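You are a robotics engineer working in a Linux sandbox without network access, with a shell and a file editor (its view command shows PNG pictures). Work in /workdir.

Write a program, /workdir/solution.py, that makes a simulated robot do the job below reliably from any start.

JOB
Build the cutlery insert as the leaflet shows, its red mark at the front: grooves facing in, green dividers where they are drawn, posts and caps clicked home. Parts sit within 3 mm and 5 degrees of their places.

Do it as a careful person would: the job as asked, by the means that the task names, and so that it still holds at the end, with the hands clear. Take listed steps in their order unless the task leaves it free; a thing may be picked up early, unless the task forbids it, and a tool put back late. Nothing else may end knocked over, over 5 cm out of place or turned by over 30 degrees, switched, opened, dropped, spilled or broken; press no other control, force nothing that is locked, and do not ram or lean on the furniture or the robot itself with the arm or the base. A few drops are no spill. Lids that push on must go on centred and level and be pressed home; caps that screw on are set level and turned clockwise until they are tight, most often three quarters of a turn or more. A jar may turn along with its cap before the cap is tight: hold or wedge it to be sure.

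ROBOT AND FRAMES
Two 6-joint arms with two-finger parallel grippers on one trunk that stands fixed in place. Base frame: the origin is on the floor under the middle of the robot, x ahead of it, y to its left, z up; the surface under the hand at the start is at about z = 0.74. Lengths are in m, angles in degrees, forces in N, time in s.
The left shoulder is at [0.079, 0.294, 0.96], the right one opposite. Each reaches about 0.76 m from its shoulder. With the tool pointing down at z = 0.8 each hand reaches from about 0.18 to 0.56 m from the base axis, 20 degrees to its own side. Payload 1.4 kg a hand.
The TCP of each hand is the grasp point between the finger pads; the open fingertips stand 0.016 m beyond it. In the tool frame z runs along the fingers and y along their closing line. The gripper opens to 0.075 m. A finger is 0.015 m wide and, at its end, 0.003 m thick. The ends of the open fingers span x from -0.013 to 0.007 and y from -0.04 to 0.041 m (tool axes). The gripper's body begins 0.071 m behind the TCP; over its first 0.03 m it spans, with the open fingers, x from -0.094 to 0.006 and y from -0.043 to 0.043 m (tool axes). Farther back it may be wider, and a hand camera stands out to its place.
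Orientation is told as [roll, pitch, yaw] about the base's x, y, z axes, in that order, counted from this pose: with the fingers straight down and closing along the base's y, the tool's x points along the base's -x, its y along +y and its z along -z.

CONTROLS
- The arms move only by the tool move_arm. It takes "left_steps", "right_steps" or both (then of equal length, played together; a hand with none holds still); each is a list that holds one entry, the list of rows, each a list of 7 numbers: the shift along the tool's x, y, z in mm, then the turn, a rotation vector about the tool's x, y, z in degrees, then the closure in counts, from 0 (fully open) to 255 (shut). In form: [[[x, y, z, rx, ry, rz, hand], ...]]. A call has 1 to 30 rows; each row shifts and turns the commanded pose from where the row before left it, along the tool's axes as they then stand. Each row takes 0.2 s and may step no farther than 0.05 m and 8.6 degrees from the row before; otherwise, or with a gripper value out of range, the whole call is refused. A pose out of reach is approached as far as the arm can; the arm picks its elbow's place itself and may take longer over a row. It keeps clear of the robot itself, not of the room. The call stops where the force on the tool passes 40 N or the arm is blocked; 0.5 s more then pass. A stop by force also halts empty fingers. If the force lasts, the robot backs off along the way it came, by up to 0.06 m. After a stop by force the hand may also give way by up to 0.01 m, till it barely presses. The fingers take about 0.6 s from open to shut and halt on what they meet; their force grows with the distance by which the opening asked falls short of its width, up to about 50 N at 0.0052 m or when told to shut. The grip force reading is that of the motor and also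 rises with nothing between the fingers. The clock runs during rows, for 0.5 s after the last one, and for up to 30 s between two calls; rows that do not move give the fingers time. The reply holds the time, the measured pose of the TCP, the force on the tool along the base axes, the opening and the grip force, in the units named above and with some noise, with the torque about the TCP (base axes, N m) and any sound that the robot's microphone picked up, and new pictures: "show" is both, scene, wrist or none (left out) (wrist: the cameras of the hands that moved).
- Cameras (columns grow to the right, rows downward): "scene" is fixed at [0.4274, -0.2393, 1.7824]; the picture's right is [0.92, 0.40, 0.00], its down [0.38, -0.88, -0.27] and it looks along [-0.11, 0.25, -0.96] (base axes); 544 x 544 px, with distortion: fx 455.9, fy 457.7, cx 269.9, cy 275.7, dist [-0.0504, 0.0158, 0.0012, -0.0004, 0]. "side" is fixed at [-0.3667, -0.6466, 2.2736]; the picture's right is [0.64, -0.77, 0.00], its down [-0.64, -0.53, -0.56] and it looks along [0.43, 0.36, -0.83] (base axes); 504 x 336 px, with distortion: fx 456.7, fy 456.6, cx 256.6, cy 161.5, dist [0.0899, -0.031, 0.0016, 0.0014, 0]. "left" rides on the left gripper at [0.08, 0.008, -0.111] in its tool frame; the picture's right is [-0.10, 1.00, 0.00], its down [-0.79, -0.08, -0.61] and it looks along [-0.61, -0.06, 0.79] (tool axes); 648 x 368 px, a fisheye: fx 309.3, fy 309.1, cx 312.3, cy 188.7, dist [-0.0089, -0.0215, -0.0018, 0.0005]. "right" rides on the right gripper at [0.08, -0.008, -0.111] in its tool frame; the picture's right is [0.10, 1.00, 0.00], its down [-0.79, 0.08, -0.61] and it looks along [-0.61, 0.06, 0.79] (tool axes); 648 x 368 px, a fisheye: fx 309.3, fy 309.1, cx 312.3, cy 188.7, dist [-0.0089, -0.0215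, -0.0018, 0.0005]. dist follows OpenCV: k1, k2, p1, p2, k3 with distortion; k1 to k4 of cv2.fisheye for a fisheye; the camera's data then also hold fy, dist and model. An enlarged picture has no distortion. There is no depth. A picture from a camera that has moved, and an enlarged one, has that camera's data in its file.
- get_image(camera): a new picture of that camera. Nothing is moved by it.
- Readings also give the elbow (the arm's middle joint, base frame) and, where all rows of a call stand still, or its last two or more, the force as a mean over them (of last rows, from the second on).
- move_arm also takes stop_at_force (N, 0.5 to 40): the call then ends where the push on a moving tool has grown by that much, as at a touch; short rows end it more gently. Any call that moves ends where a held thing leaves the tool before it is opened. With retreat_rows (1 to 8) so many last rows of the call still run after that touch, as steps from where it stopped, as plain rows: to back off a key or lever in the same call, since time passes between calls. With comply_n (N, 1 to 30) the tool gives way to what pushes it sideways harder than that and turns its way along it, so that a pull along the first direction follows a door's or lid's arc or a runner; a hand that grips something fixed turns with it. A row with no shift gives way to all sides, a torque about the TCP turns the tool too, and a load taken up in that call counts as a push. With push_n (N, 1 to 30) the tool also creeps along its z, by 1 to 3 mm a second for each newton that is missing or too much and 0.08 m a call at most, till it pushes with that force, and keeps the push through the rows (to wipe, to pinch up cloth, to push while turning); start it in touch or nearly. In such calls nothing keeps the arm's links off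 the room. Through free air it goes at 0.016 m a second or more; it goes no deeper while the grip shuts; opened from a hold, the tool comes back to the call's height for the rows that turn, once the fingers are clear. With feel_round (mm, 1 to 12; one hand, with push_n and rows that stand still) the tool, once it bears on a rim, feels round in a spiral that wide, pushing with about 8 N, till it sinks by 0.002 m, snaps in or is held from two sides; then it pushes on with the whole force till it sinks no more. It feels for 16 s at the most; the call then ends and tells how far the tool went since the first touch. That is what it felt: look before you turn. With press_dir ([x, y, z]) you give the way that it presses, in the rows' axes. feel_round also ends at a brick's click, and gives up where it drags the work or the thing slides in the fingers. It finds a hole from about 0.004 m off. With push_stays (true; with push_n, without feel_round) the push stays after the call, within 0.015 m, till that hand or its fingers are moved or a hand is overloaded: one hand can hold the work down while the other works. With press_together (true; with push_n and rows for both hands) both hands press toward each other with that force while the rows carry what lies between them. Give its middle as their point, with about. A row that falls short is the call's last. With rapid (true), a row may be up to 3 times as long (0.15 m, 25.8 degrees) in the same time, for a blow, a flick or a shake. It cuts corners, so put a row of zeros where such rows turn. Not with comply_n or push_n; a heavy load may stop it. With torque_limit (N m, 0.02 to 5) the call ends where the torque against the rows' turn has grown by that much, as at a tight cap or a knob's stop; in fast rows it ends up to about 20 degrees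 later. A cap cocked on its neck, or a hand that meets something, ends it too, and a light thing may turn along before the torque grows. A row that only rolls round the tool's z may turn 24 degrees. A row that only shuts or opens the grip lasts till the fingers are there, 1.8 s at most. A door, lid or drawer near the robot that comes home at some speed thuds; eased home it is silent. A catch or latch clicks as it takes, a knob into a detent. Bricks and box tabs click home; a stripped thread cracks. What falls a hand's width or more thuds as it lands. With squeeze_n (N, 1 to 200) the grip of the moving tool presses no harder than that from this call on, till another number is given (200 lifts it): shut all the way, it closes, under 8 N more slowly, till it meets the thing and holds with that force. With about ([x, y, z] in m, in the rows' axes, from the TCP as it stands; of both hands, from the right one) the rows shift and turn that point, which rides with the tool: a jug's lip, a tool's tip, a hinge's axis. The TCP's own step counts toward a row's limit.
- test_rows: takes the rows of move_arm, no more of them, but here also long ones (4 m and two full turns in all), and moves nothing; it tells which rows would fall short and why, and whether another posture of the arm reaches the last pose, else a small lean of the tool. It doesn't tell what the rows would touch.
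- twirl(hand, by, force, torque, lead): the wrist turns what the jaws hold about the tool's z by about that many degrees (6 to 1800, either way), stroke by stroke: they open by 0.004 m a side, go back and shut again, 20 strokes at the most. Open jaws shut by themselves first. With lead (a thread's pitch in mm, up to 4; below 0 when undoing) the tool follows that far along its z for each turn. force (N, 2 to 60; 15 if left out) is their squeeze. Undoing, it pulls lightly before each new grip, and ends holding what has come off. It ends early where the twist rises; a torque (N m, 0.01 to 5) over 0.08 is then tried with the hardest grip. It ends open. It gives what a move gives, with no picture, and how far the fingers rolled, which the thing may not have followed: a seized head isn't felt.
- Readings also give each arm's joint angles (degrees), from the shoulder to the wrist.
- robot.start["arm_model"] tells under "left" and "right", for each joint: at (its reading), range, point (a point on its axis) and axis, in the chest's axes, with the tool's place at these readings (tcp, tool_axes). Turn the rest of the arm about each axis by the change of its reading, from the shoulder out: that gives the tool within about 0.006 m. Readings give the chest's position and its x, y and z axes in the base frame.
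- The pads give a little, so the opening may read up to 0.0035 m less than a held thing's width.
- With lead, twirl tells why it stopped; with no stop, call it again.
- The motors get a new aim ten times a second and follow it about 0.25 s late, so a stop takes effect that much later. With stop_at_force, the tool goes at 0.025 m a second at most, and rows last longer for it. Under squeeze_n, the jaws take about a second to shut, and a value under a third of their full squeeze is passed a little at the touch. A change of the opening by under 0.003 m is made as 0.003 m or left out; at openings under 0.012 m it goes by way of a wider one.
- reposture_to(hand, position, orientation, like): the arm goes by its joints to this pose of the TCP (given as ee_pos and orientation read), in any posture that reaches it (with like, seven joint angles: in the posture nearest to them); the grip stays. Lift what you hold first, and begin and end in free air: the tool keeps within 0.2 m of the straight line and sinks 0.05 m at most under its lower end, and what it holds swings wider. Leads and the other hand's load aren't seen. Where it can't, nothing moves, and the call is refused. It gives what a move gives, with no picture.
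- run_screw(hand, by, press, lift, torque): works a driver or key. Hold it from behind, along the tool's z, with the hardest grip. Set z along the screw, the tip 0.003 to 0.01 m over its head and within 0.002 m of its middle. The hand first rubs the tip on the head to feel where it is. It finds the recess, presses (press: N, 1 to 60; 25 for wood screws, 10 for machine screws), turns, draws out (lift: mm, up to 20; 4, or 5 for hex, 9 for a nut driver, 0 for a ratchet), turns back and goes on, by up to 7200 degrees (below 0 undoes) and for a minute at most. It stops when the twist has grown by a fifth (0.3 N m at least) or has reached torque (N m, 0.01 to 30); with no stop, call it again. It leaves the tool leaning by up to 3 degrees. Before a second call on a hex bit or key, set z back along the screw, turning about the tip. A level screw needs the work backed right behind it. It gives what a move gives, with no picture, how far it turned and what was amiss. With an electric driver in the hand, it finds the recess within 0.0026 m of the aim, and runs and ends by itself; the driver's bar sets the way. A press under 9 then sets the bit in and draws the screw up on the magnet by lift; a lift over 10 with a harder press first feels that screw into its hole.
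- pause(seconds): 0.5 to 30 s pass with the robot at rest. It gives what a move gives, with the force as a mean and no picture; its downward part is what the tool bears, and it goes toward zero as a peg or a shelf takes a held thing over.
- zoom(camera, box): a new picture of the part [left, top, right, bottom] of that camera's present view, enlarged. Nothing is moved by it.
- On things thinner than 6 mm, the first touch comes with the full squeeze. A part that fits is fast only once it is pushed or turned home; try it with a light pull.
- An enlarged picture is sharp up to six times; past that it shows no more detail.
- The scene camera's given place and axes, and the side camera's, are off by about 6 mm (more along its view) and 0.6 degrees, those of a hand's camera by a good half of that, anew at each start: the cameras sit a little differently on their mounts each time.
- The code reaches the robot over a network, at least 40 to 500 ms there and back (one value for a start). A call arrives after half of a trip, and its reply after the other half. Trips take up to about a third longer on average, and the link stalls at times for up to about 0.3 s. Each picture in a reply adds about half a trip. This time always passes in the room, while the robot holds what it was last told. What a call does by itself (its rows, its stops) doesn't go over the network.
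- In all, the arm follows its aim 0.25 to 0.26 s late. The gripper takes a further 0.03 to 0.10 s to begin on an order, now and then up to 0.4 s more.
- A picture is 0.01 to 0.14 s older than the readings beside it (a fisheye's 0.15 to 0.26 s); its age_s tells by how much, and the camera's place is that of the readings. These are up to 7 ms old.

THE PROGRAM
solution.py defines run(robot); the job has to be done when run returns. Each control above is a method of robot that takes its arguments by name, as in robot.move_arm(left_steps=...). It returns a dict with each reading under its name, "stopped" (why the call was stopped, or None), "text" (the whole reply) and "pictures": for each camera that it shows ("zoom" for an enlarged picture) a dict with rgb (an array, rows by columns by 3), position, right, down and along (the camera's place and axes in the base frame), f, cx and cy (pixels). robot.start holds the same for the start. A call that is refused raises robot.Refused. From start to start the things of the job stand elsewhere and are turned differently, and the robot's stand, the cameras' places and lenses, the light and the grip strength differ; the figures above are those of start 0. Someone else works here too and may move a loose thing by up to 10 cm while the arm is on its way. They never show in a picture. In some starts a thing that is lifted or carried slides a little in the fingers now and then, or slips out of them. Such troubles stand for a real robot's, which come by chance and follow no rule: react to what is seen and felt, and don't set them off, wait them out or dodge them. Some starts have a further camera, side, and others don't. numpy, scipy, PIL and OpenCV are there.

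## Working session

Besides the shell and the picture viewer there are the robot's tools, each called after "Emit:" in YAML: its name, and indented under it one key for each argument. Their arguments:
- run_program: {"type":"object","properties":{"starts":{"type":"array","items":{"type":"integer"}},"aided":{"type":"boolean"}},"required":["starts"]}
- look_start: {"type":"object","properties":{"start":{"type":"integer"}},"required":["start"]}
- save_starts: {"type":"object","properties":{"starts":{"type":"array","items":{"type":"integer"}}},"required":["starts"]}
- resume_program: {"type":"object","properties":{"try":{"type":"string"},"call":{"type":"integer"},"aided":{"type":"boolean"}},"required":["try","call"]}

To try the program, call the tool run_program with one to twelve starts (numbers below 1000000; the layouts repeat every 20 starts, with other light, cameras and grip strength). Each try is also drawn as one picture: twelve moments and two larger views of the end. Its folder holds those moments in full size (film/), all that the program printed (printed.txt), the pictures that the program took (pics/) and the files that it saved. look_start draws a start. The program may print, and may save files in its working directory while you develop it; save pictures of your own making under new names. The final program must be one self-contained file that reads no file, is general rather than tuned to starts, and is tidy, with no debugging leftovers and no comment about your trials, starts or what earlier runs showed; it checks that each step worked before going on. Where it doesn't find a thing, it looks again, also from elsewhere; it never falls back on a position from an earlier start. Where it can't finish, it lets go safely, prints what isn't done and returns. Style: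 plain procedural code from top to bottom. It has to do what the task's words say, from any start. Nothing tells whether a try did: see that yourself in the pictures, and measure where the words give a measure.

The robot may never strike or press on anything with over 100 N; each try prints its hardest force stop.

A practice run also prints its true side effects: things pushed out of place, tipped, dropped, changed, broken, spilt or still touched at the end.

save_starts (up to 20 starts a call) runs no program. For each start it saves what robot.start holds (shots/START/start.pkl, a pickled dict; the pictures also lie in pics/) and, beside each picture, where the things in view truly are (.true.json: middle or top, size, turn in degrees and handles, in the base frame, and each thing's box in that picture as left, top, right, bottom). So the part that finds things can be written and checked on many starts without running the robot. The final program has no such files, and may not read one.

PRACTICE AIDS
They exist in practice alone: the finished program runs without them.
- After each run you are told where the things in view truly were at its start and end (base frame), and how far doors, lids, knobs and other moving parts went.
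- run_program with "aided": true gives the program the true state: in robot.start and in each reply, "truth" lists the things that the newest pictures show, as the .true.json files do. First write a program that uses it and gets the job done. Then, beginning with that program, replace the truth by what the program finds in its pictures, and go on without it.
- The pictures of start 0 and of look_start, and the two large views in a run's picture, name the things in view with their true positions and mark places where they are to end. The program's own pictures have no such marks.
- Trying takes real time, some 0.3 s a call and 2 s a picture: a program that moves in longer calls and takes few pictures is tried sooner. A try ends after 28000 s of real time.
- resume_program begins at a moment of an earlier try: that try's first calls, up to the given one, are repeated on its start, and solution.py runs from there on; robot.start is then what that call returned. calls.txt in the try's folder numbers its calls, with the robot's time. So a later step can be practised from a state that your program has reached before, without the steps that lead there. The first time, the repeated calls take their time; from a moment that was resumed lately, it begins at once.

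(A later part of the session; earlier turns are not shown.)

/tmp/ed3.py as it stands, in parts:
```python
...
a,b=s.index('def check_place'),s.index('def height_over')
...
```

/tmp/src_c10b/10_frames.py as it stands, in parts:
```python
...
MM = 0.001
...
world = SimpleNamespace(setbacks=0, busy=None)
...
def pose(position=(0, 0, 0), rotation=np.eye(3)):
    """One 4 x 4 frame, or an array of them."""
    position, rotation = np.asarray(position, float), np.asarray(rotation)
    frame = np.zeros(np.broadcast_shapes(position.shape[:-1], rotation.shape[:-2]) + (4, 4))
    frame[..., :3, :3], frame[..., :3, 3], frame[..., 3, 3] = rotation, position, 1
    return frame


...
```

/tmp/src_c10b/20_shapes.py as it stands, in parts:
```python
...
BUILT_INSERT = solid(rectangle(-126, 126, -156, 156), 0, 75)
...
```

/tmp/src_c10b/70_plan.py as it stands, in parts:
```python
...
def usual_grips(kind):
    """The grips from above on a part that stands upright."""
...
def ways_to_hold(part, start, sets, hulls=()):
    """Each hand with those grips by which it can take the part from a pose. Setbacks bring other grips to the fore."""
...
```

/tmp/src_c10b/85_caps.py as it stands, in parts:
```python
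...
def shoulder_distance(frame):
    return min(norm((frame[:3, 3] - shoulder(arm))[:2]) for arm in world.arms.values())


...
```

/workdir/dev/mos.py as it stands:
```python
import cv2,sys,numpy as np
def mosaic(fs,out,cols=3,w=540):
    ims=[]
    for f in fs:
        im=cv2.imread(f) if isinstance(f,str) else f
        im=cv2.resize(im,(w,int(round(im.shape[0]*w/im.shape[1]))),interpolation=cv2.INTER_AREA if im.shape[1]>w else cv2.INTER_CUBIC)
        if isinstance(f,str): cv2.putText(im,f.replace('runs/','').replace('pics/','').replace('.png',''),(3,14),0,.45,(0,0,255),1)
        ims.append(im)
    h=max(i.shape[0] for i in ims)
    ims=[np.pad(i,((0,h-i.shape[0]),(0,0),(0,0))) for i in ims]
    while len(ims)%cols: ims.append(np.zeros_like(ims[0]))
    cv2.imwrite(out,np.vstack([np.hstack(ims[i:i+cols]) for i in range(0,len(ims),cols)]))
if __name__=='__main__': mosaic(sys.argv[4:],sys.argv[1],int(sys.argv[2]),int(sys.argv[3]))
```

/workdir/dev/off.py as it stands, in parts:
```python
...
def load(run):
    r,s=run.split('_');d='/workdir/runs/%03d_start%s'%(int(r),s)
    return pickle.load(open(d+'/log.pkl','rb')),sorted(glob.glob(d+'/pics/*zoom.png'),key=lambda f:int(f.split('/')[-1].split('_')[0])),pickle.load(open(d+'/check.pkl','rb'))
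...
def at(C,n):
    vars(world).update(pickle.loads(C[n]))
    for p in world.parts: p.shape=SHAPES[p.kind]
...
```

Emit:
run_program:
  starts: [105,106,107,108,109,110,111,112,113,114,115,116]

```text
start 105: the program ran to its end; ended at 1057 s after 837 calls; force stops 0; side effects: none; picture: runs/040_start105/film.png
truly, at the start (base frame, m): long dark wall middle [0.47, 0.412, 0.777], turned 0.0 degrees; short dark wall middle [0.44, 0.33, 0.777], turned 0.0 degrees; long dark wall middle [0.47, 0.371, 0.777], turned 0.0 degrees; short dark wall middle [0.44, 0.289, 0.777], turned 0.0 degrees; pale long divider middle [0.44, -0.23, 0.777], turned 0.0 degrees; pale long divider middle [0.44, -0.271, 0.777], turned 0.0 degrees; pale long divider middle [0.44, -0.312, 0.777], turned 0.0 degrees; green cross divider middle [0.33, -0.162, 0.777], turned -90.0 degrees; green cross divider middle [0.375, -0.162, 0.777], turned -90.0 degrees; green cross divider middle [0.42, -0.162, 0.777], turned -90.0 degrees; green cross divider middle [0.465, -0.162, 0.777], turned -90.0 degrees; green cross divider middle [0.51, -0.162, 0.777], turned -90.0 degrees; slotted corner post middle [0.335, 0.242, 0.786], turned -90.0 degrees; black post cap middle [0.61, 0.155, 0.758], turned -90.0 degrees; slotted corner post middle [0.397, 0.242, 0.786], turned -90.0 degrees; black post cap middle [0.61, 0.085, 0.758], turned -90.0 degrees
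truly, at the end (base frame, m): long dark wall middle [0.331, 0.051, 0.787], turned -90.0 degrees; short dark wall middle [0.439, 0.189, 0.787], turned -180.0 degrees; long dark wall middle [0.548, 0.051, 0.787], turned 90.0 degrees; short dark wall middle [0.44, -0.088, 0.787], turned 0.0 degrees; pale long divider middle [0.439, 0.121, 0.787], turned 0.0 degrees; pale long divider middle [0.439, 0.051, 0.787], turned 0.0 degrees; pale long divider middle [0.439, -0.018, 0.787], turned 0.0 degrees; green cross divider middle [0.491, 0.155, 0.787], turned -90.0 degrees; green cross divider middle [0.491, 0.017, 0.787], turned -90.0 degrees; green cross divider middle [0.439, 0.087, 0.787], turned -90.0 degrees; green cross divider middle [0.387, 0.155, 0.787], turned -90.0 degrees; green cross divider middle [0.388, -0.053, 0.787], turned -90.0 degrees; slotted corner post middle [0.332, -0.088, 0.786], turned -90.0 degrees; black post cap middle [0.331, 0.188, 0.819], turned -93.0 degrees; slotted corner post middle [0.548, -0.087, 0.786], turned -90.0 degrees; black post cap middle [0.332, -0.088, 0.819], turned -93.0 degrees

start 106: the program ran to its end; ended at 1176 s after 964 calls; force stops 0; side effects: none; picture: runs/040_start106/film.png
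truly, at the start (base frame, m): long dark wall middle [0.47, 0.362, 0.777], turned 0.0 degrees; short dark wall middle [0.44, 0.28, 0.777], turned 0.0 degrees; long dark wall middle [0.47, 0.321, 0.777], turned 0.0 degrees; short dark wall middle [0.44, 0.239, 0.777], turned 0.0 degrees; pale long divider middle [0.44, -0.28, 0.777], turned 0.0 degrees; pale long divider middle [0.44, -0.321, 0.777], turned 0.0 degrees; pale long divider middle [0.44, -0.362, 0.777], turned 0.0 degrees; green cross divider middle [0.33, -0.212, 0.777], turned -90.0 degrees; green cross divider middle [0.375, -0.212, 0.777], turned -90.0 degrees; green cross divider middle [0.42, -0.212, 0.777], turned -90.0 degrees; green cross divider middle [0.465, -0.212, 0.777], turned -90.0 degrees; green cross divider middle [0.51, -0.212, 0.777], turned -90.0 degrees; slotted corner post middle [0.335, 0.192, 0.786], turned -90.0 degrees; black post cap middle [0.595, 0.094, 0.758], turned -122.0 degrees; slotted corner post middle [0.397, 0.192, 0.786], turned -90.0 degrees; black post cap middle [0.61, 0.035, 0.758], turned -90.0 degrees
truly, at the end (base frame, m): long dark wall middle [0.331, 0.0, 0.787], turned -90.0 degrees; short dark wall middle [0.439, 0.138, 0.787], turned 180.0 degrees; long dark wall middle [0.547, 0.0, 0.787], turned 90.0 degrees; short dark wall middle [0.439, -0.138, 0.787], turned 0.0 degrees; pale long divider middle [0.439, 0.07, 0.787], turned 0.0 degrees; pale long divider middle [0.438, 0.0, 0.787], turned 0.0 degrees; pale long divider middle [0.439, -0.069, 0.787], turned 0.0 degrees; green cross divider middle [0.491, -0.034, 0.787], turned -90.0 degrees; green cross divider middle [0.438, 0.036, 0.787], turned -90.0 degrees; green cross divider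 middle [0.491, 0.104, 0.787], turned -90.0 degrees; green cross divider middle [0.387, 0.104, 0.787], turned -90.0 degrees; green cross divider middle [0.387, -0.103, 0.787], turned -90.0 degrees; slotted corner post middle [0.547, -0.138, 0.786], turned -178.0 degrees; black post cap middle [0.547, 0.138, 0.819], turned -121.0 degrees; slotted corner post middle [0.331, -0.138, 0.786], turned -91.0 degrees; black post cap middle [0.331, -0.138, 0.819], turned -118.0 degrees

start 107: the program ran to its end; ended at 1294 s after 978 calls; force stops 0; side effects: none; picture: runs/040_start107/film.png
truly, at the start (base frame, m): long dark wall middle [0.47, 0.412, 0.777], turned 0.0 degrees; short dark wall middle [0.44, 0.33, 0.777], turned 0.0 degrees; long dark wall middle [0.47, 0.371, 0.777], turned 0.0 degrees; short dark wall middle [0.44, 0.289, 0.777], turned 0.0 degrees; pale long divider middle [0.44, -0.23, 0.777], turned 0.0 degrees; pale long divider middle [0.44, -0.271, 0.777], turned 0.0 degrees; pale long divider middle [0.44, -0.312, 0.777], turned 0.0 degrees; green cross divider middle [0.33, -0.162, 0.777], turned -90.0 degrees; green cross divider middle [0.375, -0.162, 0.777], turned -90.0 degrees; green cross divider middle [0.42, -0.162, 0.777], turned -90.0 degrees; green cross divider middle [0.465, -0.162, 0.777], turned -90.0 degrees; green cross divider middle [0.51, -0.162, 0.777], turned -90.0 degrees; slotted corner post middle [0.335, 0.242, 0.786], turned -90.0 degrees; black post cap middle [0.626, 0.173, 0.758], turned -101.0 degrees; slotted corner post middle [0.397, 0.242, 0.786], turned -90.0 degrees; black post cap middle [0.61, 0.085, 0.758], turned -90.0 degrees
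truly, at the end (base frame, m): long dark wall middle [0.331, 0.051, 0.787], turned -90.0 degrees; short dark wall middle [0.439, 0.188, 0.787], turned -180.0 degrees; long dark wall middle [0.548, 0.051, 0.787], turned 90.0 degrees; short dark wall middle [0.439, -0.088, 0.787], turned 0.0 degrees; pale long divider middle [0.438, 0.12, 0.787], turned 0.0 degrees; pale long divider middle [0.438, 0.051, 0.787], turned 0.0 degrees; pale long divider middle [0.439, -0.018, 0.787], turned 0.0 degrees; green cross divider middle [0.491, 0.154, 0.787], turned -90.0 degrees; green cross divider middle [0.491, 0.016, 0.787], turned -90.0 degrees; green cross divider middle [0.438, 0.085, 0.787], turned -90.0 degrees; green cross divider middle [0.387, 0.154, 0.787], turned -90.0 degrees; green cross divider middle [0.387, -0.052, 0.787], turned -90.0 degrees; slotted corner post middle [0.332, -0.088, 0.786], turned -89.0 degrees; black post cap middle [0.332, -0.088, 0.819], turned -104.0 degrees; slotted corner post middle [0.548, -0.088, 0.786], turned -90.0 degrees; black post cap middle [0.331, 0.188, 0.819], turned -88.0 degrees

start 108: the program ran to its end; ended at 1340 s after 1036 calls; force stops 0; side effects: none; picture: runs/040_start108/film.png
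truly, at the start (base frame, m): long dark wall middle [0.57, 0.412, 0.777], turned 0.0 degrees; short dark wall middle [0.54, 0.33, 0.777], turned 0.0 degrees; long dark wall middle [0.57, 0.371, 0.777], turned 0.0 degrees; short dark wall middle [0.54, 0.289, 0.777], turned 0.0 degrees; pale long divider middle [0.54, -0.23, 0.777], turned 0.0 degrees; pale long divider middle [0.54, -0.271, 0.777], turned 0.0 degrees; pale long divider middle [0.54, -0.312, 0.777], turned 0.0 degrees; green cross divider middle [0.43, -0.162, 0.777], turned -90.0 degrees; green cross divider middle [0.475, -0.162, 0.777], turned -90.0 degrees; green cross divider middle [0.52, -0.162, 0.777], turned -90.0 degrees; green cross divider middle [0.565, -0.162, 0.777], turned -90.0 degrees; green cross divider middle [0.61, -0.162, 0.777], turned -90.0 degrees; slotted corner post middle [0.435, 0.242, 0.786], turned -90.0 degrees; black post cap middle [0.71, 0.155, 0.758], turned -90.0 degrees; slotted corner post middle [0.497, 0.242, 0.786], turned -90.0 degrees; black post cap middle [0.698, 0.101, 0.758], turned 140.0 degrees
truly, at the end (base frame, m): long dark wall middle [0.431, 0.05, 0.787], turned -90.0 degrees; short dark wall middle [0.539, 0.188, 0.787], turned -180.0 degrees; long dark wall middle [0.648, 0.051, 0.787], turned 90.0 degrees; short dark wall middle [0.54, -0.088, 0.787], turned 0.0 degrees; pale long divider middle [0.539, 0.12, 0.787], turned 0.0 degrees; pale long divider middle [0.539, 0.051, 0.787], turned 0.0 degrees; pale long divider middle [0.54, -0.018, 0.787], turned 0.0 degrees; green cross divider middle [0.591, 0.154, 0.787], turned -90.0 degrees; green cross divider middle [0.486, 0.154, 0.787], turned -90.0 degrees; green cross divider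 middle [0.591, 0.017, 0.787], turned -89.0 degrees; green cross divider middle [0.539, 0.085, 0.787], turned -90.0 degrees; green cross divider middle [0.487, -0.053, 0.787], turned -90.0 degrees; slotted corner post middle [0.648, -0.087, 0.786], turned -180.0 degrees; black post cap middle [0.431, 0.188, 0.819], turned -94.0 degrees; slotted corner post middle [0.432, -0.088, 0.786], turned -90.0 degrees; black post cap middle [0.432, -0.088, 0.819], turned -176.0 degrees

start 109: the program ran to its end; ended at 1160 s after 851 calls; force stops 0; side effects: none; picture: runs/040_start109/film.png
truly, at the start (base frame, m): long dark wall middle [0.47, 0.412, 0.777], turned 0.0 degrees; short dark wall middle [0.44, 0.33, 0.777], turned 0.0 degrees; long dark wall middle [0.47, 0.371, 0.777], turned 0.0 degrees; short dark wall middle [0.44, 0.289, 0.777], turned 0.0 degrees; pale long divider middle [0.44, -0.23, 0.777], turned 0.0 degrees; pale long divider middle [0.44, -0.271, 0.777], turned 0.0 degrees; pale long divider middle [0.44, -0.312, 0.777], turned 0.0 degrees; green cross divider middle [0.33, -0.162, 0.777], turned -90.0 degrees; green cross divider middle [0.375, -0.162, 0.777], turned -90.0 degrees; green cross divider middle [0.42, -0.162, 0.777], turned -90.0 degrees; green cross divider middle [0.465, -0.162, 0.777], turned -90.0 degrees; green cross divider middle [0.51, -0.162, 0.777], turned -90.0 degrees; slotted corner post middle [0.335, 0.242, 0.786], turned -90.0 degrees; black post cap middle [0.597, 0.218, 0.758], turned -142.0 degrees; slotted corner post middle [0.397, 0.242, 0.786], turned -90.0 degrees; black post cap middle [0.61, 0.085, 0.758], turned -90.0 degrees
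truly, at the end (base frame, m): long dark wall middle [0.331, 0.05, 0.787], turned -90.0 degrees; short dark wall middle [0.44, 0.189, 0.787], turned 180.0 degrees; long dark wall middle [0.548, 0.051, 0.787], turned 90.0 degrees; short dark wall middle [0.439, -0.088, 0.787], turned 0.0 degrees; pale long divider middle [0.44, 0.119, 0.787], turned 0.0 degrees; pale long divider middle [0.44, 0.051, 0.787], turned 0.0 degrees; pale long divider middle [0.439, -0.018, 0.787], turned 0.0 degrees; green cross divider middle [0.491, 0.154, 0.787], turned -90.0 degrees; green cross divider middle [0.491, 0.016, 0.787], turned -90.0 degrees; green cross divider middle [0.44, 0.085, 0.787], turned -90.0 degrees; green cross divider middle [0.387, 0.155, 0.787], turned -90.0 degrees; green cross divider middle [0.387, -0.053, 0.787], turned -90.0 degrees; slotted corner post middle [0.331, -0.088, 0.786], turned -90.0 degrees; black post cap middle [0.331, -0.088, 0.819], turned -142.0 degrees; slotted corner post middle [0.547, -0.087, 0.786], turned -89.0 degrees; black post cap middle [0.547, 0.189, 0.819], turned -76.0 degrees
Stopped, as no hand can bring a cap to its place. Not fitted: 1 x cap

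start 110: the program ran to its end; ended at 1410 s after 1101 calls; force stops 0; side effects: none; picture: runs/040_start110/film.png
truly, at the start (base frame, m): long dark wall middle [0.57, 0.412, 0.777], turned 0.0 degrees; short dark wall middle [0.54, 0.33, 0.777], turned 0.0 degrees; long dark wall middle [0.57, 0.371, 0.777], turned 0.0 degrees; short dark wall middle [0.54, 0.289, 0.777], turned 0.0 degrees; pale long divider middle [0.54, -0.23, 0.777], turned 0.0 degrees; pale long divider middle [0.54, -0.271, 0.777], turned 0.0 degrees; pale long divider middle [0.54, -0.312, 0.777], turned 0.0 degrees; green cross divider middle [0.43, -0.162, 0.777], turned -90.0 degrees; green cross divider middle [0.475, -0.162, 0.777], turned -90.0 degrees; green cross divider middle [0.52, -0.162, 0.777], turned -90.0 degrees; green cross divider middle [0.565, -0.162, 0.777], turned -90.0 degrees; green cross divider middle [0.61, -0.162, 0.777], turned -90.0 degrees; slotted corner post middle [0.435, 0.242, 0.786], turned -90.0 degrees; black post cap middle [0.71, 0.155, 0.758], turned -90.0 degrees; slotted corner post middle [0.497, 0.242, 0.786], turned -90.0 degrees; black post cap middle [0.71, 0.085, 0.758], turned -90.0 degrees
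truly, at the end (base frame, m): long dark wall middle [0.431, 0.051, 0.787], turned -90.0 degrees; short dark wall middle [0.539, 0.188, 0.787], turned 180.0 degrees; long dark wall middle [0.647, 0.051, 0.787], turned 90.0 degrees; short dark wall middle [0.539, -0.088, 0.787], turned 0.0 degrees; pale long divider middle [0.539, 0.119, 0.787], turned 0.0 degrees; pale long divider middle [0.538, 0.051, 0.787], turned 0.0 degrees; pale long divider middle [0.539, -0.018, 0.787], turned 0.0 degrees; green cross divider middle [0.591, 0.154, 0.787], turned -90.0 degrees; green cross divider middle [0.487, 0.154, 0.787], turned -90.0 degrees; green cross divider middle [0.591, 0.016, 0.787], turned -90.0 degrees; green cross divider middle [0.539, 0.085, 0.787], turned -90.0 degrees; green cross divider middle [0.487, -0.053, 0.787], turned -90.0 degrees; slotted corner post middle [0.647, -0.088, 0.786], turned -90.0 degrees; black post cap middle [0.431, -0.088, 0.819], turned -95.0 degrees; slotted corner post middle [0.431, -0.088, 0.786], turned -90.0 degrees; black post cap middle [0.431, 0.188, 0.819], turned -92.0 degrees

start 111: the program ran to its end; ended at 1335 s after 1084 calls; force stops 0; side effects: none; picture: runs/040_start111/film.png
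truly, at the start (base frame, m): long dark wall middle [0.57, 0.362, 0.777], turned 0.0 degrees; short dark wall middle [0.54, 0.28, 0.777], turned 0.0 degrees; long dark wall middle [0.57, 0.321, 0.777], turned 0.0 degrees; short dark wall middle [0.54, 0.239, 0.777], turned 0.0 degrees; pale long divider middle [0.54, -0.28, 0.777], turned 0.0 degrees; pale long divider middle [0.54, -0.321, 0.777], turned 0.0 degrees; pale long divider middle [0.54, -0.362, 0.777], turned 0.0 degrees; green cross divider middle [0.43, -0.212, 0.777], turned -90.0 degrees; green cross divider middle [0.475, -0.212, 0.777], turned -90.0 degrees; green cross divider middle [0.52, -0.212, 0.777], turned -90.0 degrees; green cross divider middle [0.565, -0.212, 0.777], turned -90.0 degrees; green cross divider middle [0.61, -0.212, 0.777], turned -90.0 degrees; slotted corner post middle [0.435, 0.192, 0.786], turned -90.0 degrees; black post cap middle [0.7, 0.103, 0.758], turned -15.0 degrees; slotted corner post middle [0.497, 0.192, 0.786], turned -90.0 degrees; black post cap middle [0.71, 0.035, 0.758], turned -90.0 degrees
truly, at the end (base frame, m): long dark wall middle [0.431, 0.0, 0.787], turned -90.0 degrees; short dark wall middle [0.54, 0.138, 0.787], turned 180.0 degrees; long dark wall middle [0.648, 0.0, 0.787], turned 90.0 degrees; short dark wall middle [0.539, -0.138, 0.787], turned 0.0 degrees; pale long divider middle [0.54, 0.069, 0.787], turned 0.0 degrees; pale long divider middle [0.538, 0.0, 0.787], turned 0.0 degrees; pale long divider middle [0.539, -0.069, 0.787], turned 0.0 degrees; green cross divider middle [0.591, 0.104, 0.787], turned -90.0 degrees; green cross divider middle [0.487, -0.103, 0.787], turned -90.0 degrees; green cross divider middle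 [0.591, -0.034, 0.787], turned -90.0 degrees; green cross divider middle [0.539, 0.035, 0.787], turned -91.0 degrees; green cross divider middle [0.487, 0.104, 0.787], turned -90.0 degrees; slotted corner post middle [0.647, -0.138, 0.786], turned 180.0 degrees; black post cap middle [0.431, 0.138, 0.819], turned -16.0 degrees; slotted corner post middle [0.431, -0.138, 0.786], turned -90.0 degrees; black post cap middle [0.431, -0.138, 0.819], turned -96.0 degrees

start 112: the program ran to its end; ended at 1128 s after 908 calls; force stops 0; side effects: none; picture: runs/040_start112/film.png
truly, at the start (base frame, m): long dark wall middle [0.47, 0.412, 0.777], turned 0.0 degrees; short dark wall middle [0.44, 0.33, 0.777], turned 0.0 degrees; long dark wall middle [0.47, 0.371, 0.777], turned 0.0 degrees; short dark wall middle [0.44, 0.289, 0.777], turned 0.0 degrees; pale long divider middle [0.44, -0.23, 0.777], turned 0.0 degrees; pale long divider middle [0.44, -0.271, 0.777], turned 0.0 degrees; pale long divider middle [0.44, -0.312, 0.777], turned 0.0 degrees; green cross divider middle [0.33, -0.162, 0.777], turned -90.0 degrees; green cross divider middle [0.375, -0.162, 0.777], turned -90.0 degrees; green cross divider middle [0.42, -0.162, 0.777], turned -90.0 degrees; green cross divider middle [0.465, -0.162, 0.777], turned -90.0 degrees; green cross divider middle [0.51, -0.162, 0.777], turned -90.0 degrees; slotted corner post middle [0.335, 0.242, 0.786], turned -90.0 degrees; black post cap middle [0.617, 0.171, 0.758], turned 54.0 degrees; slotted corner post middle [0.397, 0.242, 0.786], turned -90.0 degrees; black post cap middle [0.61, 0.085, 0.758], turned -90.0 degrees
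truly, at the end (base frame, m): long dark wall middle [0.332, 0.05, 0.787], turned -90.0 degrees; short dark wall middle [0.439, 0.188, 0.787], turned -180.0 degrees; long dark wall middle [0.548, 0.05, 0.787], turned 90.0 degrees; short dark wall middle [0.44, -0.088, 0.787], turned 0.0 degrees; pale long divider middle [0.439, 0.12, 0.787], turned 0.0 degrees; pale long divider middle [0.44, 0.051, 0.787], turned 0.0 degrees; pale long divider middle [0.44, -0.019, 0.787], turned 0.0 degrees; green cross divider middle [0.492, 0.154, 0.787], turned -90.0 degrees; green cross divider middle [0.492, 0.017, 0.787], turned -90.0 degrees; green cross divider middle [0.44, 0.085, 0.787], turned -90.0 degrees; green cross divider middle [0.388, 0.154, 0.787], turned -90.0 degrees; green cross divider middle [0.388, -0.054, 0.787], turned -90.0 degrees; slotted corner post middle [0.332, -0.088, 0.786], turned -89.0 degrees; black post cap middle [0.548, 0.188, 0.819], turned 55.0 degrees; slotted corner post middle [0.548, -0.088, 0.786], turned -91.0 degrees; black post cap middle [0.332, -0.088, 0.819], turned -90.0 degrees

start 113: the program ran to its end; ended at 1143 s after 873 calls; force stops 0; side effects: none; picture: runs/040_start113/film.png
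truly, at the start (base frame, m): long dark wall middle [0.42, 0.362, 0.777], turned 0.0 degrees; short dark wall middle [0.39, 0.28, 0.777], turned 0.0 degrees; long dark wall middle [0.42, 0.321, 0.777], turned 0.0 degrees; short dark wall middle [0.39, 0.239, 0.777], turned 0.0 degrees; pale long divider middle [0.39, -0.28, 0.777], turned 0.0 degrees; pale long divider middle [0.39, -0.321, 0.777], turned 0.0 degrees; pale long divider middle [0.39, -0.362, 0.777], turned 0.0 degrees; green cross divider middle [0.28, -0.212, 0.777], turned -90.0 degrees; green cross divider middle [0.325, -0.212, 0.777], turned -90.0 degrees; green cross divider middle [0.37, -0.212, 0.777], turned -90.0 degrees; green cross divider middle [0.415, -0.212, 0.777], turned -90.0 degrees; green cross divider middle [0.46, -0.212, 0.777], turned -90.0 degrees; slotted corner post middle [0.285, 0.192, 0.786], turned -90.0 degrees; black post cap middle [0.56, 0.105, 0.758], turned -90.0 degrees; slotted corner post middle [0.347, 0.192, 0.786], turned -90.0 degrees; black post cap middle [0.56, 0.035, 0.758], turned -90.0 degrees
truly, at the end (base frame, m): long dark wall middle [0.281, 0.0, 0.787], turned -90.0 degrees; short dark wall middle [0.39, 0.138, 0.787], turned 180.0 degrees; long dark wall middle [0.498, 0.0, 0.787], turned 90.0 degrees; short dark wall middle [0.39, -0.138, 0.787], turned 0.0 degrees; pale long divider middle [0.39, 0.069, 0.787], turned 0.0 degrees; pale long divider middle [0.39, 0.0, 0.787], turned 0.0 degrees; pale long divider middle [0.39, -0.069, 0.787], turned 0.0 degrees; green cross divider middle [0.442, 0.103, 0.787], turned -90.0 degrees; green cross divider middle [0.442, -0.034, 0.787], turned -90.0 degrees; green cross divider middle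 [0.39, 0.035, 0.787], turned -89.0 degrees; green cross divider middle [0.338, 0.104, 0.787], turned -90.0 degrees; green cross divider middle [0.338, -0.103, 0.787], turned -90.0 degrees; slotted corner post middle [0.497, -0.138, 0.786], turned -91.0 degrees; black post cap middle [0.282, 0.139, 0.819], turned -88.0 degrees; slotted corner post middle [0.498, 0.138, 0.786], turned -90.0 degrees; black post cap middle [0.498, 0.138, 0.819], turned -55.0 degrees

start 114: the program ran to its end; ended at 1326 s after 928 calls; force stops 0; side effects: none; picture: runs/040_start114/film.png
truly, at the start (base frame, m): long dark wall middle [0.52, 0.412, 0.777], turned 0.0 degrees; short dark wall middle [0.49, 0.33, 0.777], turned 0.0 degrees; long dark wall middle [0.52, 0.371, 0.777], turned 0.0 degrees; short dark wall middle [0.49, 0.289, 0.777], turned 0.0 degrees; pale long divider middle [0.49, -0.23, 0.777], turned 0.0 degrees; pale long divider middle [0.49, -0.271, 0.777], turned 0.0 degrees; pale long divider middle [0.49, -0.312, 0.777], turned 0.0 degrees; green cross divider middle [0.38, -0.162, 0.777], turned -90.0 degrees; green cross divider middle [0.425, -0.162, 0.777], turned -90.0 degrees; green cross divider middle [0.47, -0.162, 0.777], turned -90.0 degrees; green cross divider middle [0.515, -0.162, 0.777], turned -90.0 degrees; green cross divider middle [0.56, -0.162, 0.777], turned -90.0 degrees; slotted corner post middle [0.385, 0.242, 0.786], turned -90.0 degrees; black post cap middle [0.665, 0.215, 0.758], turned -75.0 degrees; slotted corner post middle [0.447, 0.242, 0.786], turned -90.0 degrees; black post cap middle [0.66, 0.085, 0.758], turned -90.0 degrees
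truly, at the end (base frame, m): long dark wall middle [0.381, 0.05, 0.787], turned -90.0 degrees; short dark wall middle [0.489, 0.188, 0.787], turned 180.0 degrees; long dark wall middle [0.597, 0.05, 0.787], turned 90.0 degrees; short dark wall middle [0.489, -0.088, 0.787], turned 0.0 degrees; pale long divider middle [0.49, 0.119, 0.787], turned 0.0 degrees; pale long divider middle [0.489, 0.05, 0.787], turned 0.0 degrees; pale long divider middle [0.489, -0.019, 0.787], turned 0.0 degrees; green cross divider middle [0.541, 0.154, 0.787], turned -90.0 degrees; green cross divider middle [0.438, 0.154, 0.787], turned -90.0 degrees; green cross divider middle [0.54, 0.015, 0.787], turned -90.0 degrees; green cross divider middle [0.489, 0.084, 0.787], turned -91.0 degrees; green cross divider middle [0.437, -0.054, 0.787], turned -90.0 degrees; slotted corner post middle [0.598, -0.088, 0.786], turned -89.0 degrees; black post cap middle [0.598, 0.188, 0.819], turned 29.0 degrees; slotted corner post middle [0.382, -0.088, 0.786], turned -90.0 degrees; black post cap middle [0.382, 0.188, 0.819], turned -92.0 degrees

start 115: the program ran to its end; ended at 1329 s after 914 calls; force stops 0; side effects: none; picture: runs/040_start115/film.png
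truly, at the start (base frame, m): long dark wall middle [0.47, 0.412, 0.777], turned 0.0 degrees; short dark wall middle [0.44, 0.33, 0.777], turned 0.0 degrees; long dark wall middle [0.47, 0.371, 0.777], turned 0.0 degrees; short dark wall middle [0.44, 0.289, 0.777], turned 0.0 degrees; pale long divider middle [0.44, -0.23, 0.777], turned 0.0 degrees; pale long divider middle [0.44, -0.271, 0.777], turned 0.0 degrees; pale long divider middle [0.44, -0.312, 0.777], turned 0.0 degrees; green cross divider middle [0.33, -0.162, 0.777], turned -90.0 degrees; green cross divider middle [0.375, -0.162, 0.777], turned -90.0 degrees; green cross divider middle [0.42, -0.162, 0.777], turned -90.0 degrees; green cross divider middle [0.465, -0.162, 0.777], turned -90.0 degrees; green cross divider middle [0.51, -0.162, 0.777], turned -90.0 degrees; slotted corner post middle [0.335, 0.242, 0.786], turned -90.0 degrees; black post cap middle [0.627, 0.196, 0.758], turned 171.0 degrees; slotted corner post middle [0.397, 0.242, 0.786], turned -90.0 degrees; black post cap middle [0.61, 0.085, 0.758], turned -90.0 degrees
truly, at the end (base frame, m): long dark wall middle [0.331, 0.05, 0.787], turned -90.0 degrees; short dark wall middle [0.439, 0.189, 0.787], turned 180.0 degrees; long dark wall middle [0.548, 0.051, 0.787], turned 90.0 degrees; short dark wall middle [0.44, -0.088, 0.787], turned 0.0 degrees; pale long divider middle [0.439, 0.12, 0.787], turned 0.0 degrees; pale long divider middle [0.44, 0.051, 0.787], turned 0.0 degrees; pale long divider middle [0.44, -0.019, 0.787], turned 0.0 degrees; green cross divider middle [0.491, 0.154, 0.787], turned -90.0 degrees; green cross divider middle [0.491, 0.016, 0.787], turned -90.0 degrees; green cross divider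 middle [0.439, 0.085, 0.787], turned -89.0 degrees; green cross divider middle [0.387, 0.155, 0.787], turned -90.0 degrees; green cross divider middle [0.388, -0.053, 0.787], turned -90.0 degrees; slotted corner post middle [0.331, -0.088, 0.786], turned -90.0 degrees; black post cap middle [0.547, 0.188, 0.819], turned 170.0 degrees; slotted corner post middle [0.547, -0.088, 0.786], turned -90.0 degrees; black post cap middle [0.331, 0.188, 0.819], turned -92.0 degrees

start 116: the program ran to its end; ended at 1835 s after 1200 calls; force stops 0; side effects: none; picture: runs/040_start116/film.png
truly, at the start (base frame, m): long dark wall middle [0.57, 0.362, 0.777], turned 0.0 degrees; short dark wall middle [0.54, 0.28, 0.777], turned 0.0 degrees; long dark wall middle [0.57, 0.321, 0.777], turned 0.0 degrees; short dark wall middle [0.54, 0.239, 0.777], turned 0.0 degrees; pale long divider middle [0.54, -0.28, 0.777], turned 0.0 degrees; pale long divider middle [0.54, -0.321, 0.777], turned 0.0 degrees; pale long divider middle [0.54, -0.362, 0.777], turned 0.0 degrees; green cross divider middle [0.43, -0.212, 0.777], turned -90.0 degrees; green cross divider middle [0.475, -0.212, 0.777], turned -90.0 degrees; green cross divider middle [0.52, -0.212, 0.777], turned -90.0 degrees; green cross divider middle [0.565, -0.212, 0.777], turned -90.0 degrees; green cross divider middle [0.61, -0.212, 0.777], turned -90.0 degrees; slotted corner post middle [0.435, 0.192, 0.786], turned -90.0 degrees; black post cap middle [0.71, 0.105, 0.758], turned -90.0 degrees; slotted corner post middle [0.497, 0.192, 0.786], turned -90.0 degrees; black post cap middle [0.694, 0.054, 0.758], turned 51.0 degrees
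truly, at the end (base frame, m): long dark wall middle [0.431, 0.0, 0.787], turned -90.0 degrees; short dark wall middle [0.54, -0.138, 0.787], turned 0.0 degrees; long dark wall middle [0.648, 0.0, 0.787], turned 90.0 degrees; short dark wall middle [0.54, 0.138, 0.787], turned -180.0 degrees; pale long divider middle [0.539, 0.069, 0.787], turned 0.0 degrees; pale long divider middle [0.539, 0.0, 0.787], turned 0.0 degrees; pale long divider middle [0.54, -0.069, 0.787], turned 0.0 degrees; green cross divider middle [0.591, 0.104, 0.787], turned -90.0 degrees; green cross divider middle [0.488, -0.104, 0.787], turned -90.0 degrees; green cross divider middle [0.591, -0.034, 0.787], turned -90.0 degrees; green cross divider middle [0.539, 0.034, 0.787], turned -90.0 degrees; green cross divider middle [0.487, 0.103, 0.787], turned -91.0 degrees; slotted corner post middle [0.648, -0.138, 0.786], turned -180.0 degrees; black post cap middle [0.431, 0.138, 0.819], turned -90.0 degrees; slotted corner post middle [0.432, -0.138, 0.786], turned -91.0 degrees; black post cap middle [0.647, 0.138, 0.819], turned 48.0 degrees
```

View /workdir/runs/040_start109/film.png

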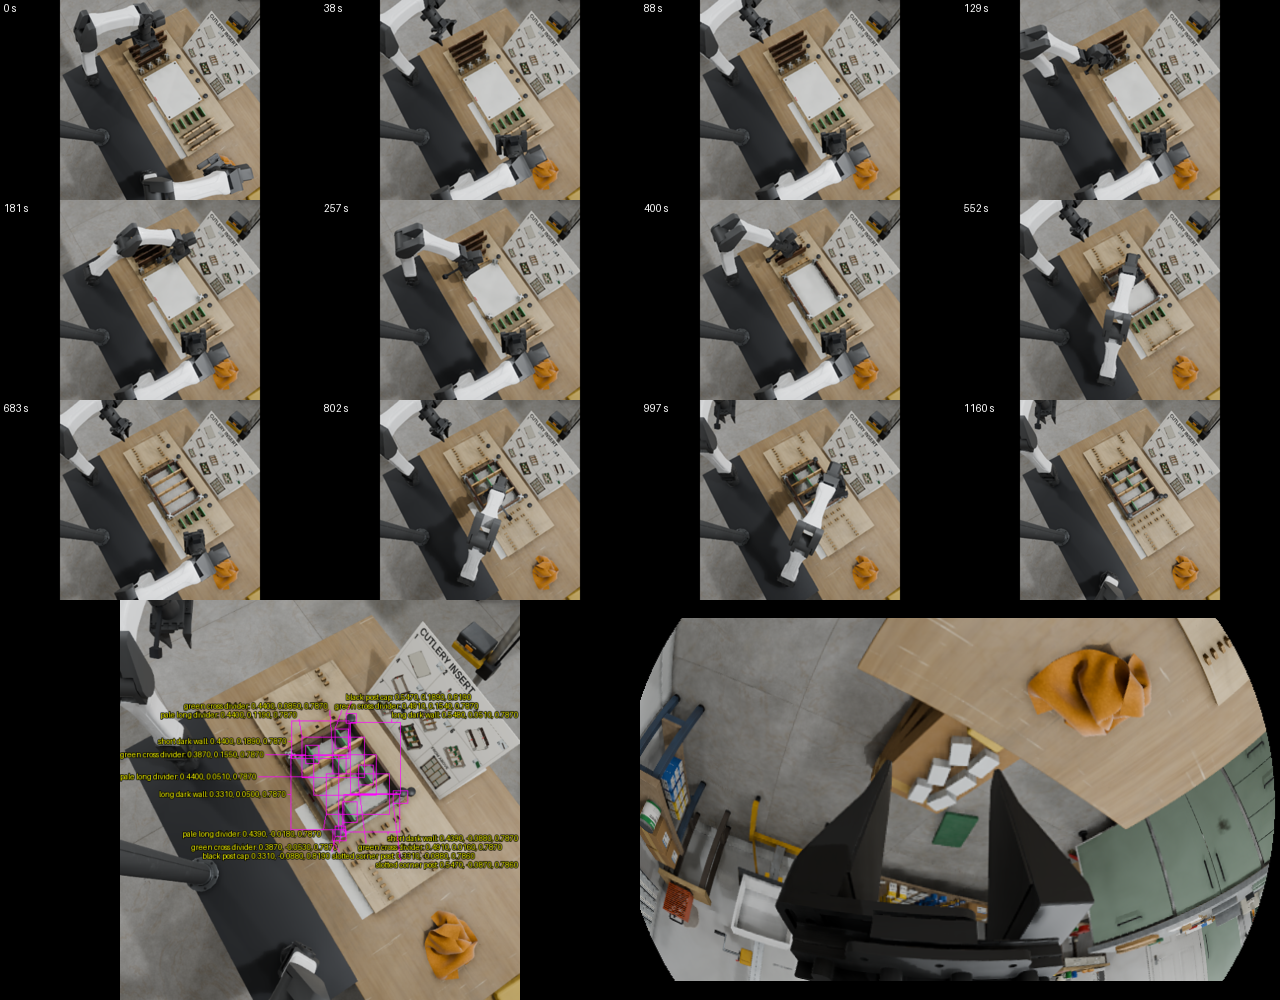

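```bash
cd /workdir; ls runs/040_start109 runs/040_start109/film | head -30; tail -30 runs/040_start109/calls.txt | cut -c1-160; ls runs/040_start109/pics | tail -5
```

```text
runs/040_start109:
calls.txt
film
film.png
pics
printed.txt
solution.py

runs/040_start109/film:
00_0s.png
01_38s.png
02_88s.png
03_129s.png
04_181s.png
05_257s.png
06_400s.png
07_552s.png
08_683s.png
09_802s.png
10_997s.png
11_1160s.png
822 1024.4 s move_arm
823 1024.4 s zoom
824 1030.1 s move_arm
825 1030.1 s zoom
826 1046.2 s move_arm
827 1046.3 s zoom
828 1051.9 s move_arm
829 1051.9 s zoom
830 1057.6 s move_arm
831 1057.7 s zoom
832 1074.9 s move_arm
833 1074.9 s zoom
834 1080.5 s move_arm
835 1080.6 s zoom
836 1086.2 s move_arm
837 1086.3 s zoom
838 1103.0 s move_arm
839 1103.0 s zoom
840 1108.7 s move_arm
841 1108.7 s zoom
842 1114.4 s move_arm
843 1114.4 s zoom
844 1131.1 s move_arm
845 1131.2 s zoom
846 1136.8 s move_arm
847 1136.8 s zoom
848 1142.5 s move_arm
849 1142.5 s zoom
850 1154.5 s move_arm
851 1160.5 s move_arm
904_zoom.png
906_zoom.json
906_zoom.png
908_zoom.json
908_zoom.png
```

```bash
cd /workdir; python3 - <<'E'
import cv2,glob,sys
sys.path.insert(0,'dev')
from mos import mosaic
Z=sorted(glob.glob('runs/040_start109/pics/*zoom.png'),key=lambda f:int(f.split('/')[-1].split('_')[0]))
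print(len(Z))
mosaic([cv2.imread(Z[i]) for i in (-3,-2,-1)],'v/a.png',3,600)
E
```

```text
386
```

View /workdir/v/a.png

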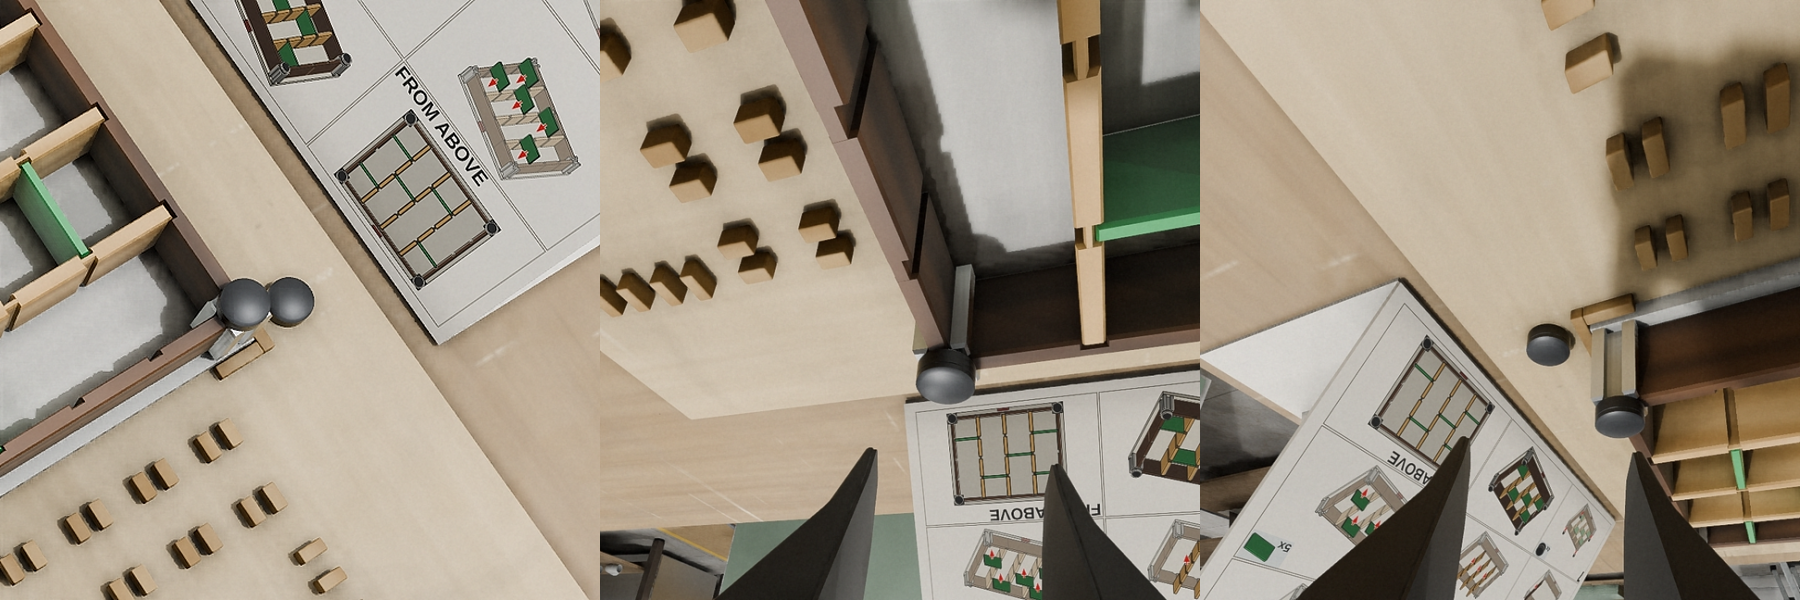

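```bash
cd /workdir/dev; cat plan.py | head -30; cat > t27.py <<'E'
from off import *
for run in ['37_%d'%s for s in range(81,93)]+['39_%d'%s for s in range(93,105)]:
    L,Z,C=load(run);at(C,min(C))
    caps=[p for p in world.parts if p.kind=='cap'];out=[]
    world.parts=[p for p in world.parts if p.kind=='plate']
    for c in caps:
        t=time.time()
        W=ways_to_hold(c,c.pose,usual_grips('cap'),[BUILT_INSERT])
        out.append('(%4d,%4d) %.3f n%3d'%(c.pose[0,3]/MM,c.pose[1,3]/MM,shoulder_distance(c.pose),sum(len(w.grips) for _,w in W)))
    print(int(run[3:])%20,*out,round(time.time()-t,2),sep=' | ')
E
python3 t27.py
```

```text
import sys,glob,pickle,time
exec(''.join(open(f).read() for f in sorted(glob.glob('/workdir/src/*.py'))))
np.set_printoptions(precision=0,suppress=True)
def note(*a): pass
def setup(x0,y0):
    st=pickle.load(open('/workdir/shots/0/start.pkl','rb'))
    world.base=inv(pose((x0,y0,.752)));world.arms={h:new_arm(h,st) for h in SIDE}
    world.parts=[new_part('plate',np.eye(4))]+[new_part(k,p) for k in RACKS for p in RACKS[k]]
def tell(part,c):
    q=[joints_for(c.arm,f@c.grip)[2] for f in (part.pose,c.mouth)]
    e=Rotation.from_matrix(c.grip[:3,:3]@DOWN).as_euler('ZYX',True)
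    return f'{c.arm.hand[0]} c{c.cost:.1f} x{c.grip[0,3]/MM:.0f} t{-e[1]:.0f}'+(f' LEAN{c.lean}' if c.lean else '')+(' END' if c.width>50 else '')+f' q{q[0]:.0f}/{q[1]:.0f}'+('' if c.place.final else f' ->st{c.end[:2,3]/MM}{np.arctan2(c.end[1,0],c.end[0,0])/DEG:.0f}')
def fetch(kind,place,stations=()):
    out=[]
    try:
        ps=[p for p in world.parts if p.kind==kind and not p.done]
        for _ in range(3):
            r=best_route(ps,place,stations)
            if not r: raise Trouble()
            part,c=r;out.append(tell(part,c));part.pose=c.end;ps=[part]
            if c.place is place: part.done=True;break
    except Trouble as t: out.append('FAIL')
    print('  ',kind[:5],place.frame[:2,3]/MM,' | '.join(out))
def persist(f,*a): f(*a)
def fit_in(kind,place,stations=()):
    if kind=='cap': world.parts.append(new_part('cap',spot(-178,place.frame[1,3]/2/MM,-12) if x0>.45 else spot(140,place.frame[1,3]/MM*1.6)))
    fetch(kind,place,stations)
if __name__=='__main__':
  for x0,y0 in eval(sys.argv[1]):
    setup(x0,y0);print(x0,y0);t=time.time()
1 | ( 156, -37) 0.606 n  0 | ( 167,-131) 0.582 n  0 | ( 169,  34) 0.618 n  0 | ( 175, 124) 0.590 n  0 | 0.01
2 | ( 156, -29) 0.600 n  0 | ( 164,-174) 0.575 n  2 | ( 169, 142) 0.554 n  2 | ( 169,  34) 0.585 n  0 | 0.01
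3 | ( 159,-119) 0.572 n  0 | ( 165, -49) 0.604 n  0 | ( 179, 164) 0.587 n  3 | ( 169,  33) 0.621 n  0 | 0.01
4 | ( 169, -34) 0.612 n  0 | ( 169,-103) 0.585 n  0 | ( 173, 151) 0.573 n  0 | ( 169,  35) 0.610 n  0 | 0.01
5 | ( 166, -19) 0.612 n  0 | ( 174,-155) 0.594 n  0 | ( 170,  34) 0.593 n  0 | ( 170, 103) 0.570 n  0 | 0.01
6 | ( 165,-147) 0.568 n  1 | ( 156, -51) 0.594 n  0 | ( 154,  94) 0.579 n  0 | ( 169,  35) 0.617 n  0 | 0.0
7 | ( 185,-169) 0.588 n  8 | ( 170, -34) 0.618 n  0 | ( 186, 123) 0.579 n  0 | ( 170,  35) 0.589 n  0 | 0.01
8 | ( 168, -34) 0.709 n  0 | ( 172,-133) 0.691 n  0 | ( 169, 104) 0.665 n  0 | ( 157,  51) 0.668 n  0 | 0.0
9 | ( 152,-142) 0.568 n  0 | ( 169, -34) 0.616 n  0 | ( 169,  35) 0.586 n  0 | ( 156, 168) 0.536 n  7 | 0.01
10 | ( 151,-186) 0.656 n  0 | ( 164, -43) 0.705 n  0 | ( 170, 104) 0.663 n  0 | ( 170,  34) 0.681 n  0 | 0.0
11 | ( 159, -86) 0.676 n  0 | ( 169, -35) 0.704 n  0 | ( 159, 101) 0.676 n  0 | ( 169,  34) 0.709 n  0 | 0.0
12 | ( 164, -52) 0.622 n  0 | ( 169,-170) 0.579 n  3 | ( 177, 120) 0.578 n  0 | ( 170,  34) 0.596 n  0 | 0.01
13 | ( 170,-105) 0.534 n  4 | ( 185, -43) 0.573 n  2 | ( 170,  34) 0.574 n  0 | ( 170, 104) 0.545 n  3 | 0.01
14 | ( 170, -34) 0.666 n  0 | ( 170,-104) 0.654 n  0 | ( 175, 165) 0.613 n  0 | ( 170,  35) 0.639 n  0 | 0.0
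15 | ( 169, -35) 0.614 n  0 | ( 168,-137) 0.590 n  0 | ( 169,  33) 0.585 n  0 | ( 187, 145) 0.571 n  4 | 0.01
16 | ( 168, -35) 0.700 n  0 | ( 167,-150) 0.664 n  0 | ( 169, 104) 0.680 n  0 | ( 152,  53) 0.681 n  0 | 0.0
17 | ( 170, -35) 0.562 n  1 | ( 150,-169) 0.506 n 22 | ( 158, 122) 0.491 n  6 | ( 170,  34) 0.531 n  4 | 0.01
18 | ( 163,-162) 0.578 n  0 | ( 170, -34) 0.620 n  0 | ( 170, 105) 0.569 n  1 | ( 170,  35) 0.591 n  0 | 0.01
19 | ( 161,-114) 0.645 n  0 | ( 169, -35) 0.665 n  0 | ( 169,  34) 0.638 n  0 | ( 160,  90) 0.613 n  0 | 0.0
0 | ( 170, -34) 0.567 n  0 | ( 151,-191) 0.494 n 57 | ( 160, 128) 0.524 n  4 | ( 165,  17) 0.575 n  0 | 0.01
1 | ( 157, -36) 0.610 n  0 | ( 168,-130) 0.586 n  0 | ( 170,  35) 0.615 n  0 | ( 176, 126) 0.587 n  0 | 0.01
2 | ( 156, -29) 0.607 n  0 | ( 164,-174) 0.580 n  2 | ( 169, 143) 0.561 n  2 | ( 169,  34) 0.592 n  0 | 0.01
3 | ( 166, -49) 0.602 n  0 | ( 160,-119) 0.571 n  0 | ( 180, 165) 0.581 n  5 | ( 170,  34) 0.616 n  0 | 0.01
4 | ( 170,-104) 0.595 n  0 | ( 170, -34) 0.622 n  0 | ( 173, 151) 0.571 n  0 | ( 170,  35) 0.608 n  0 | 0.01
```

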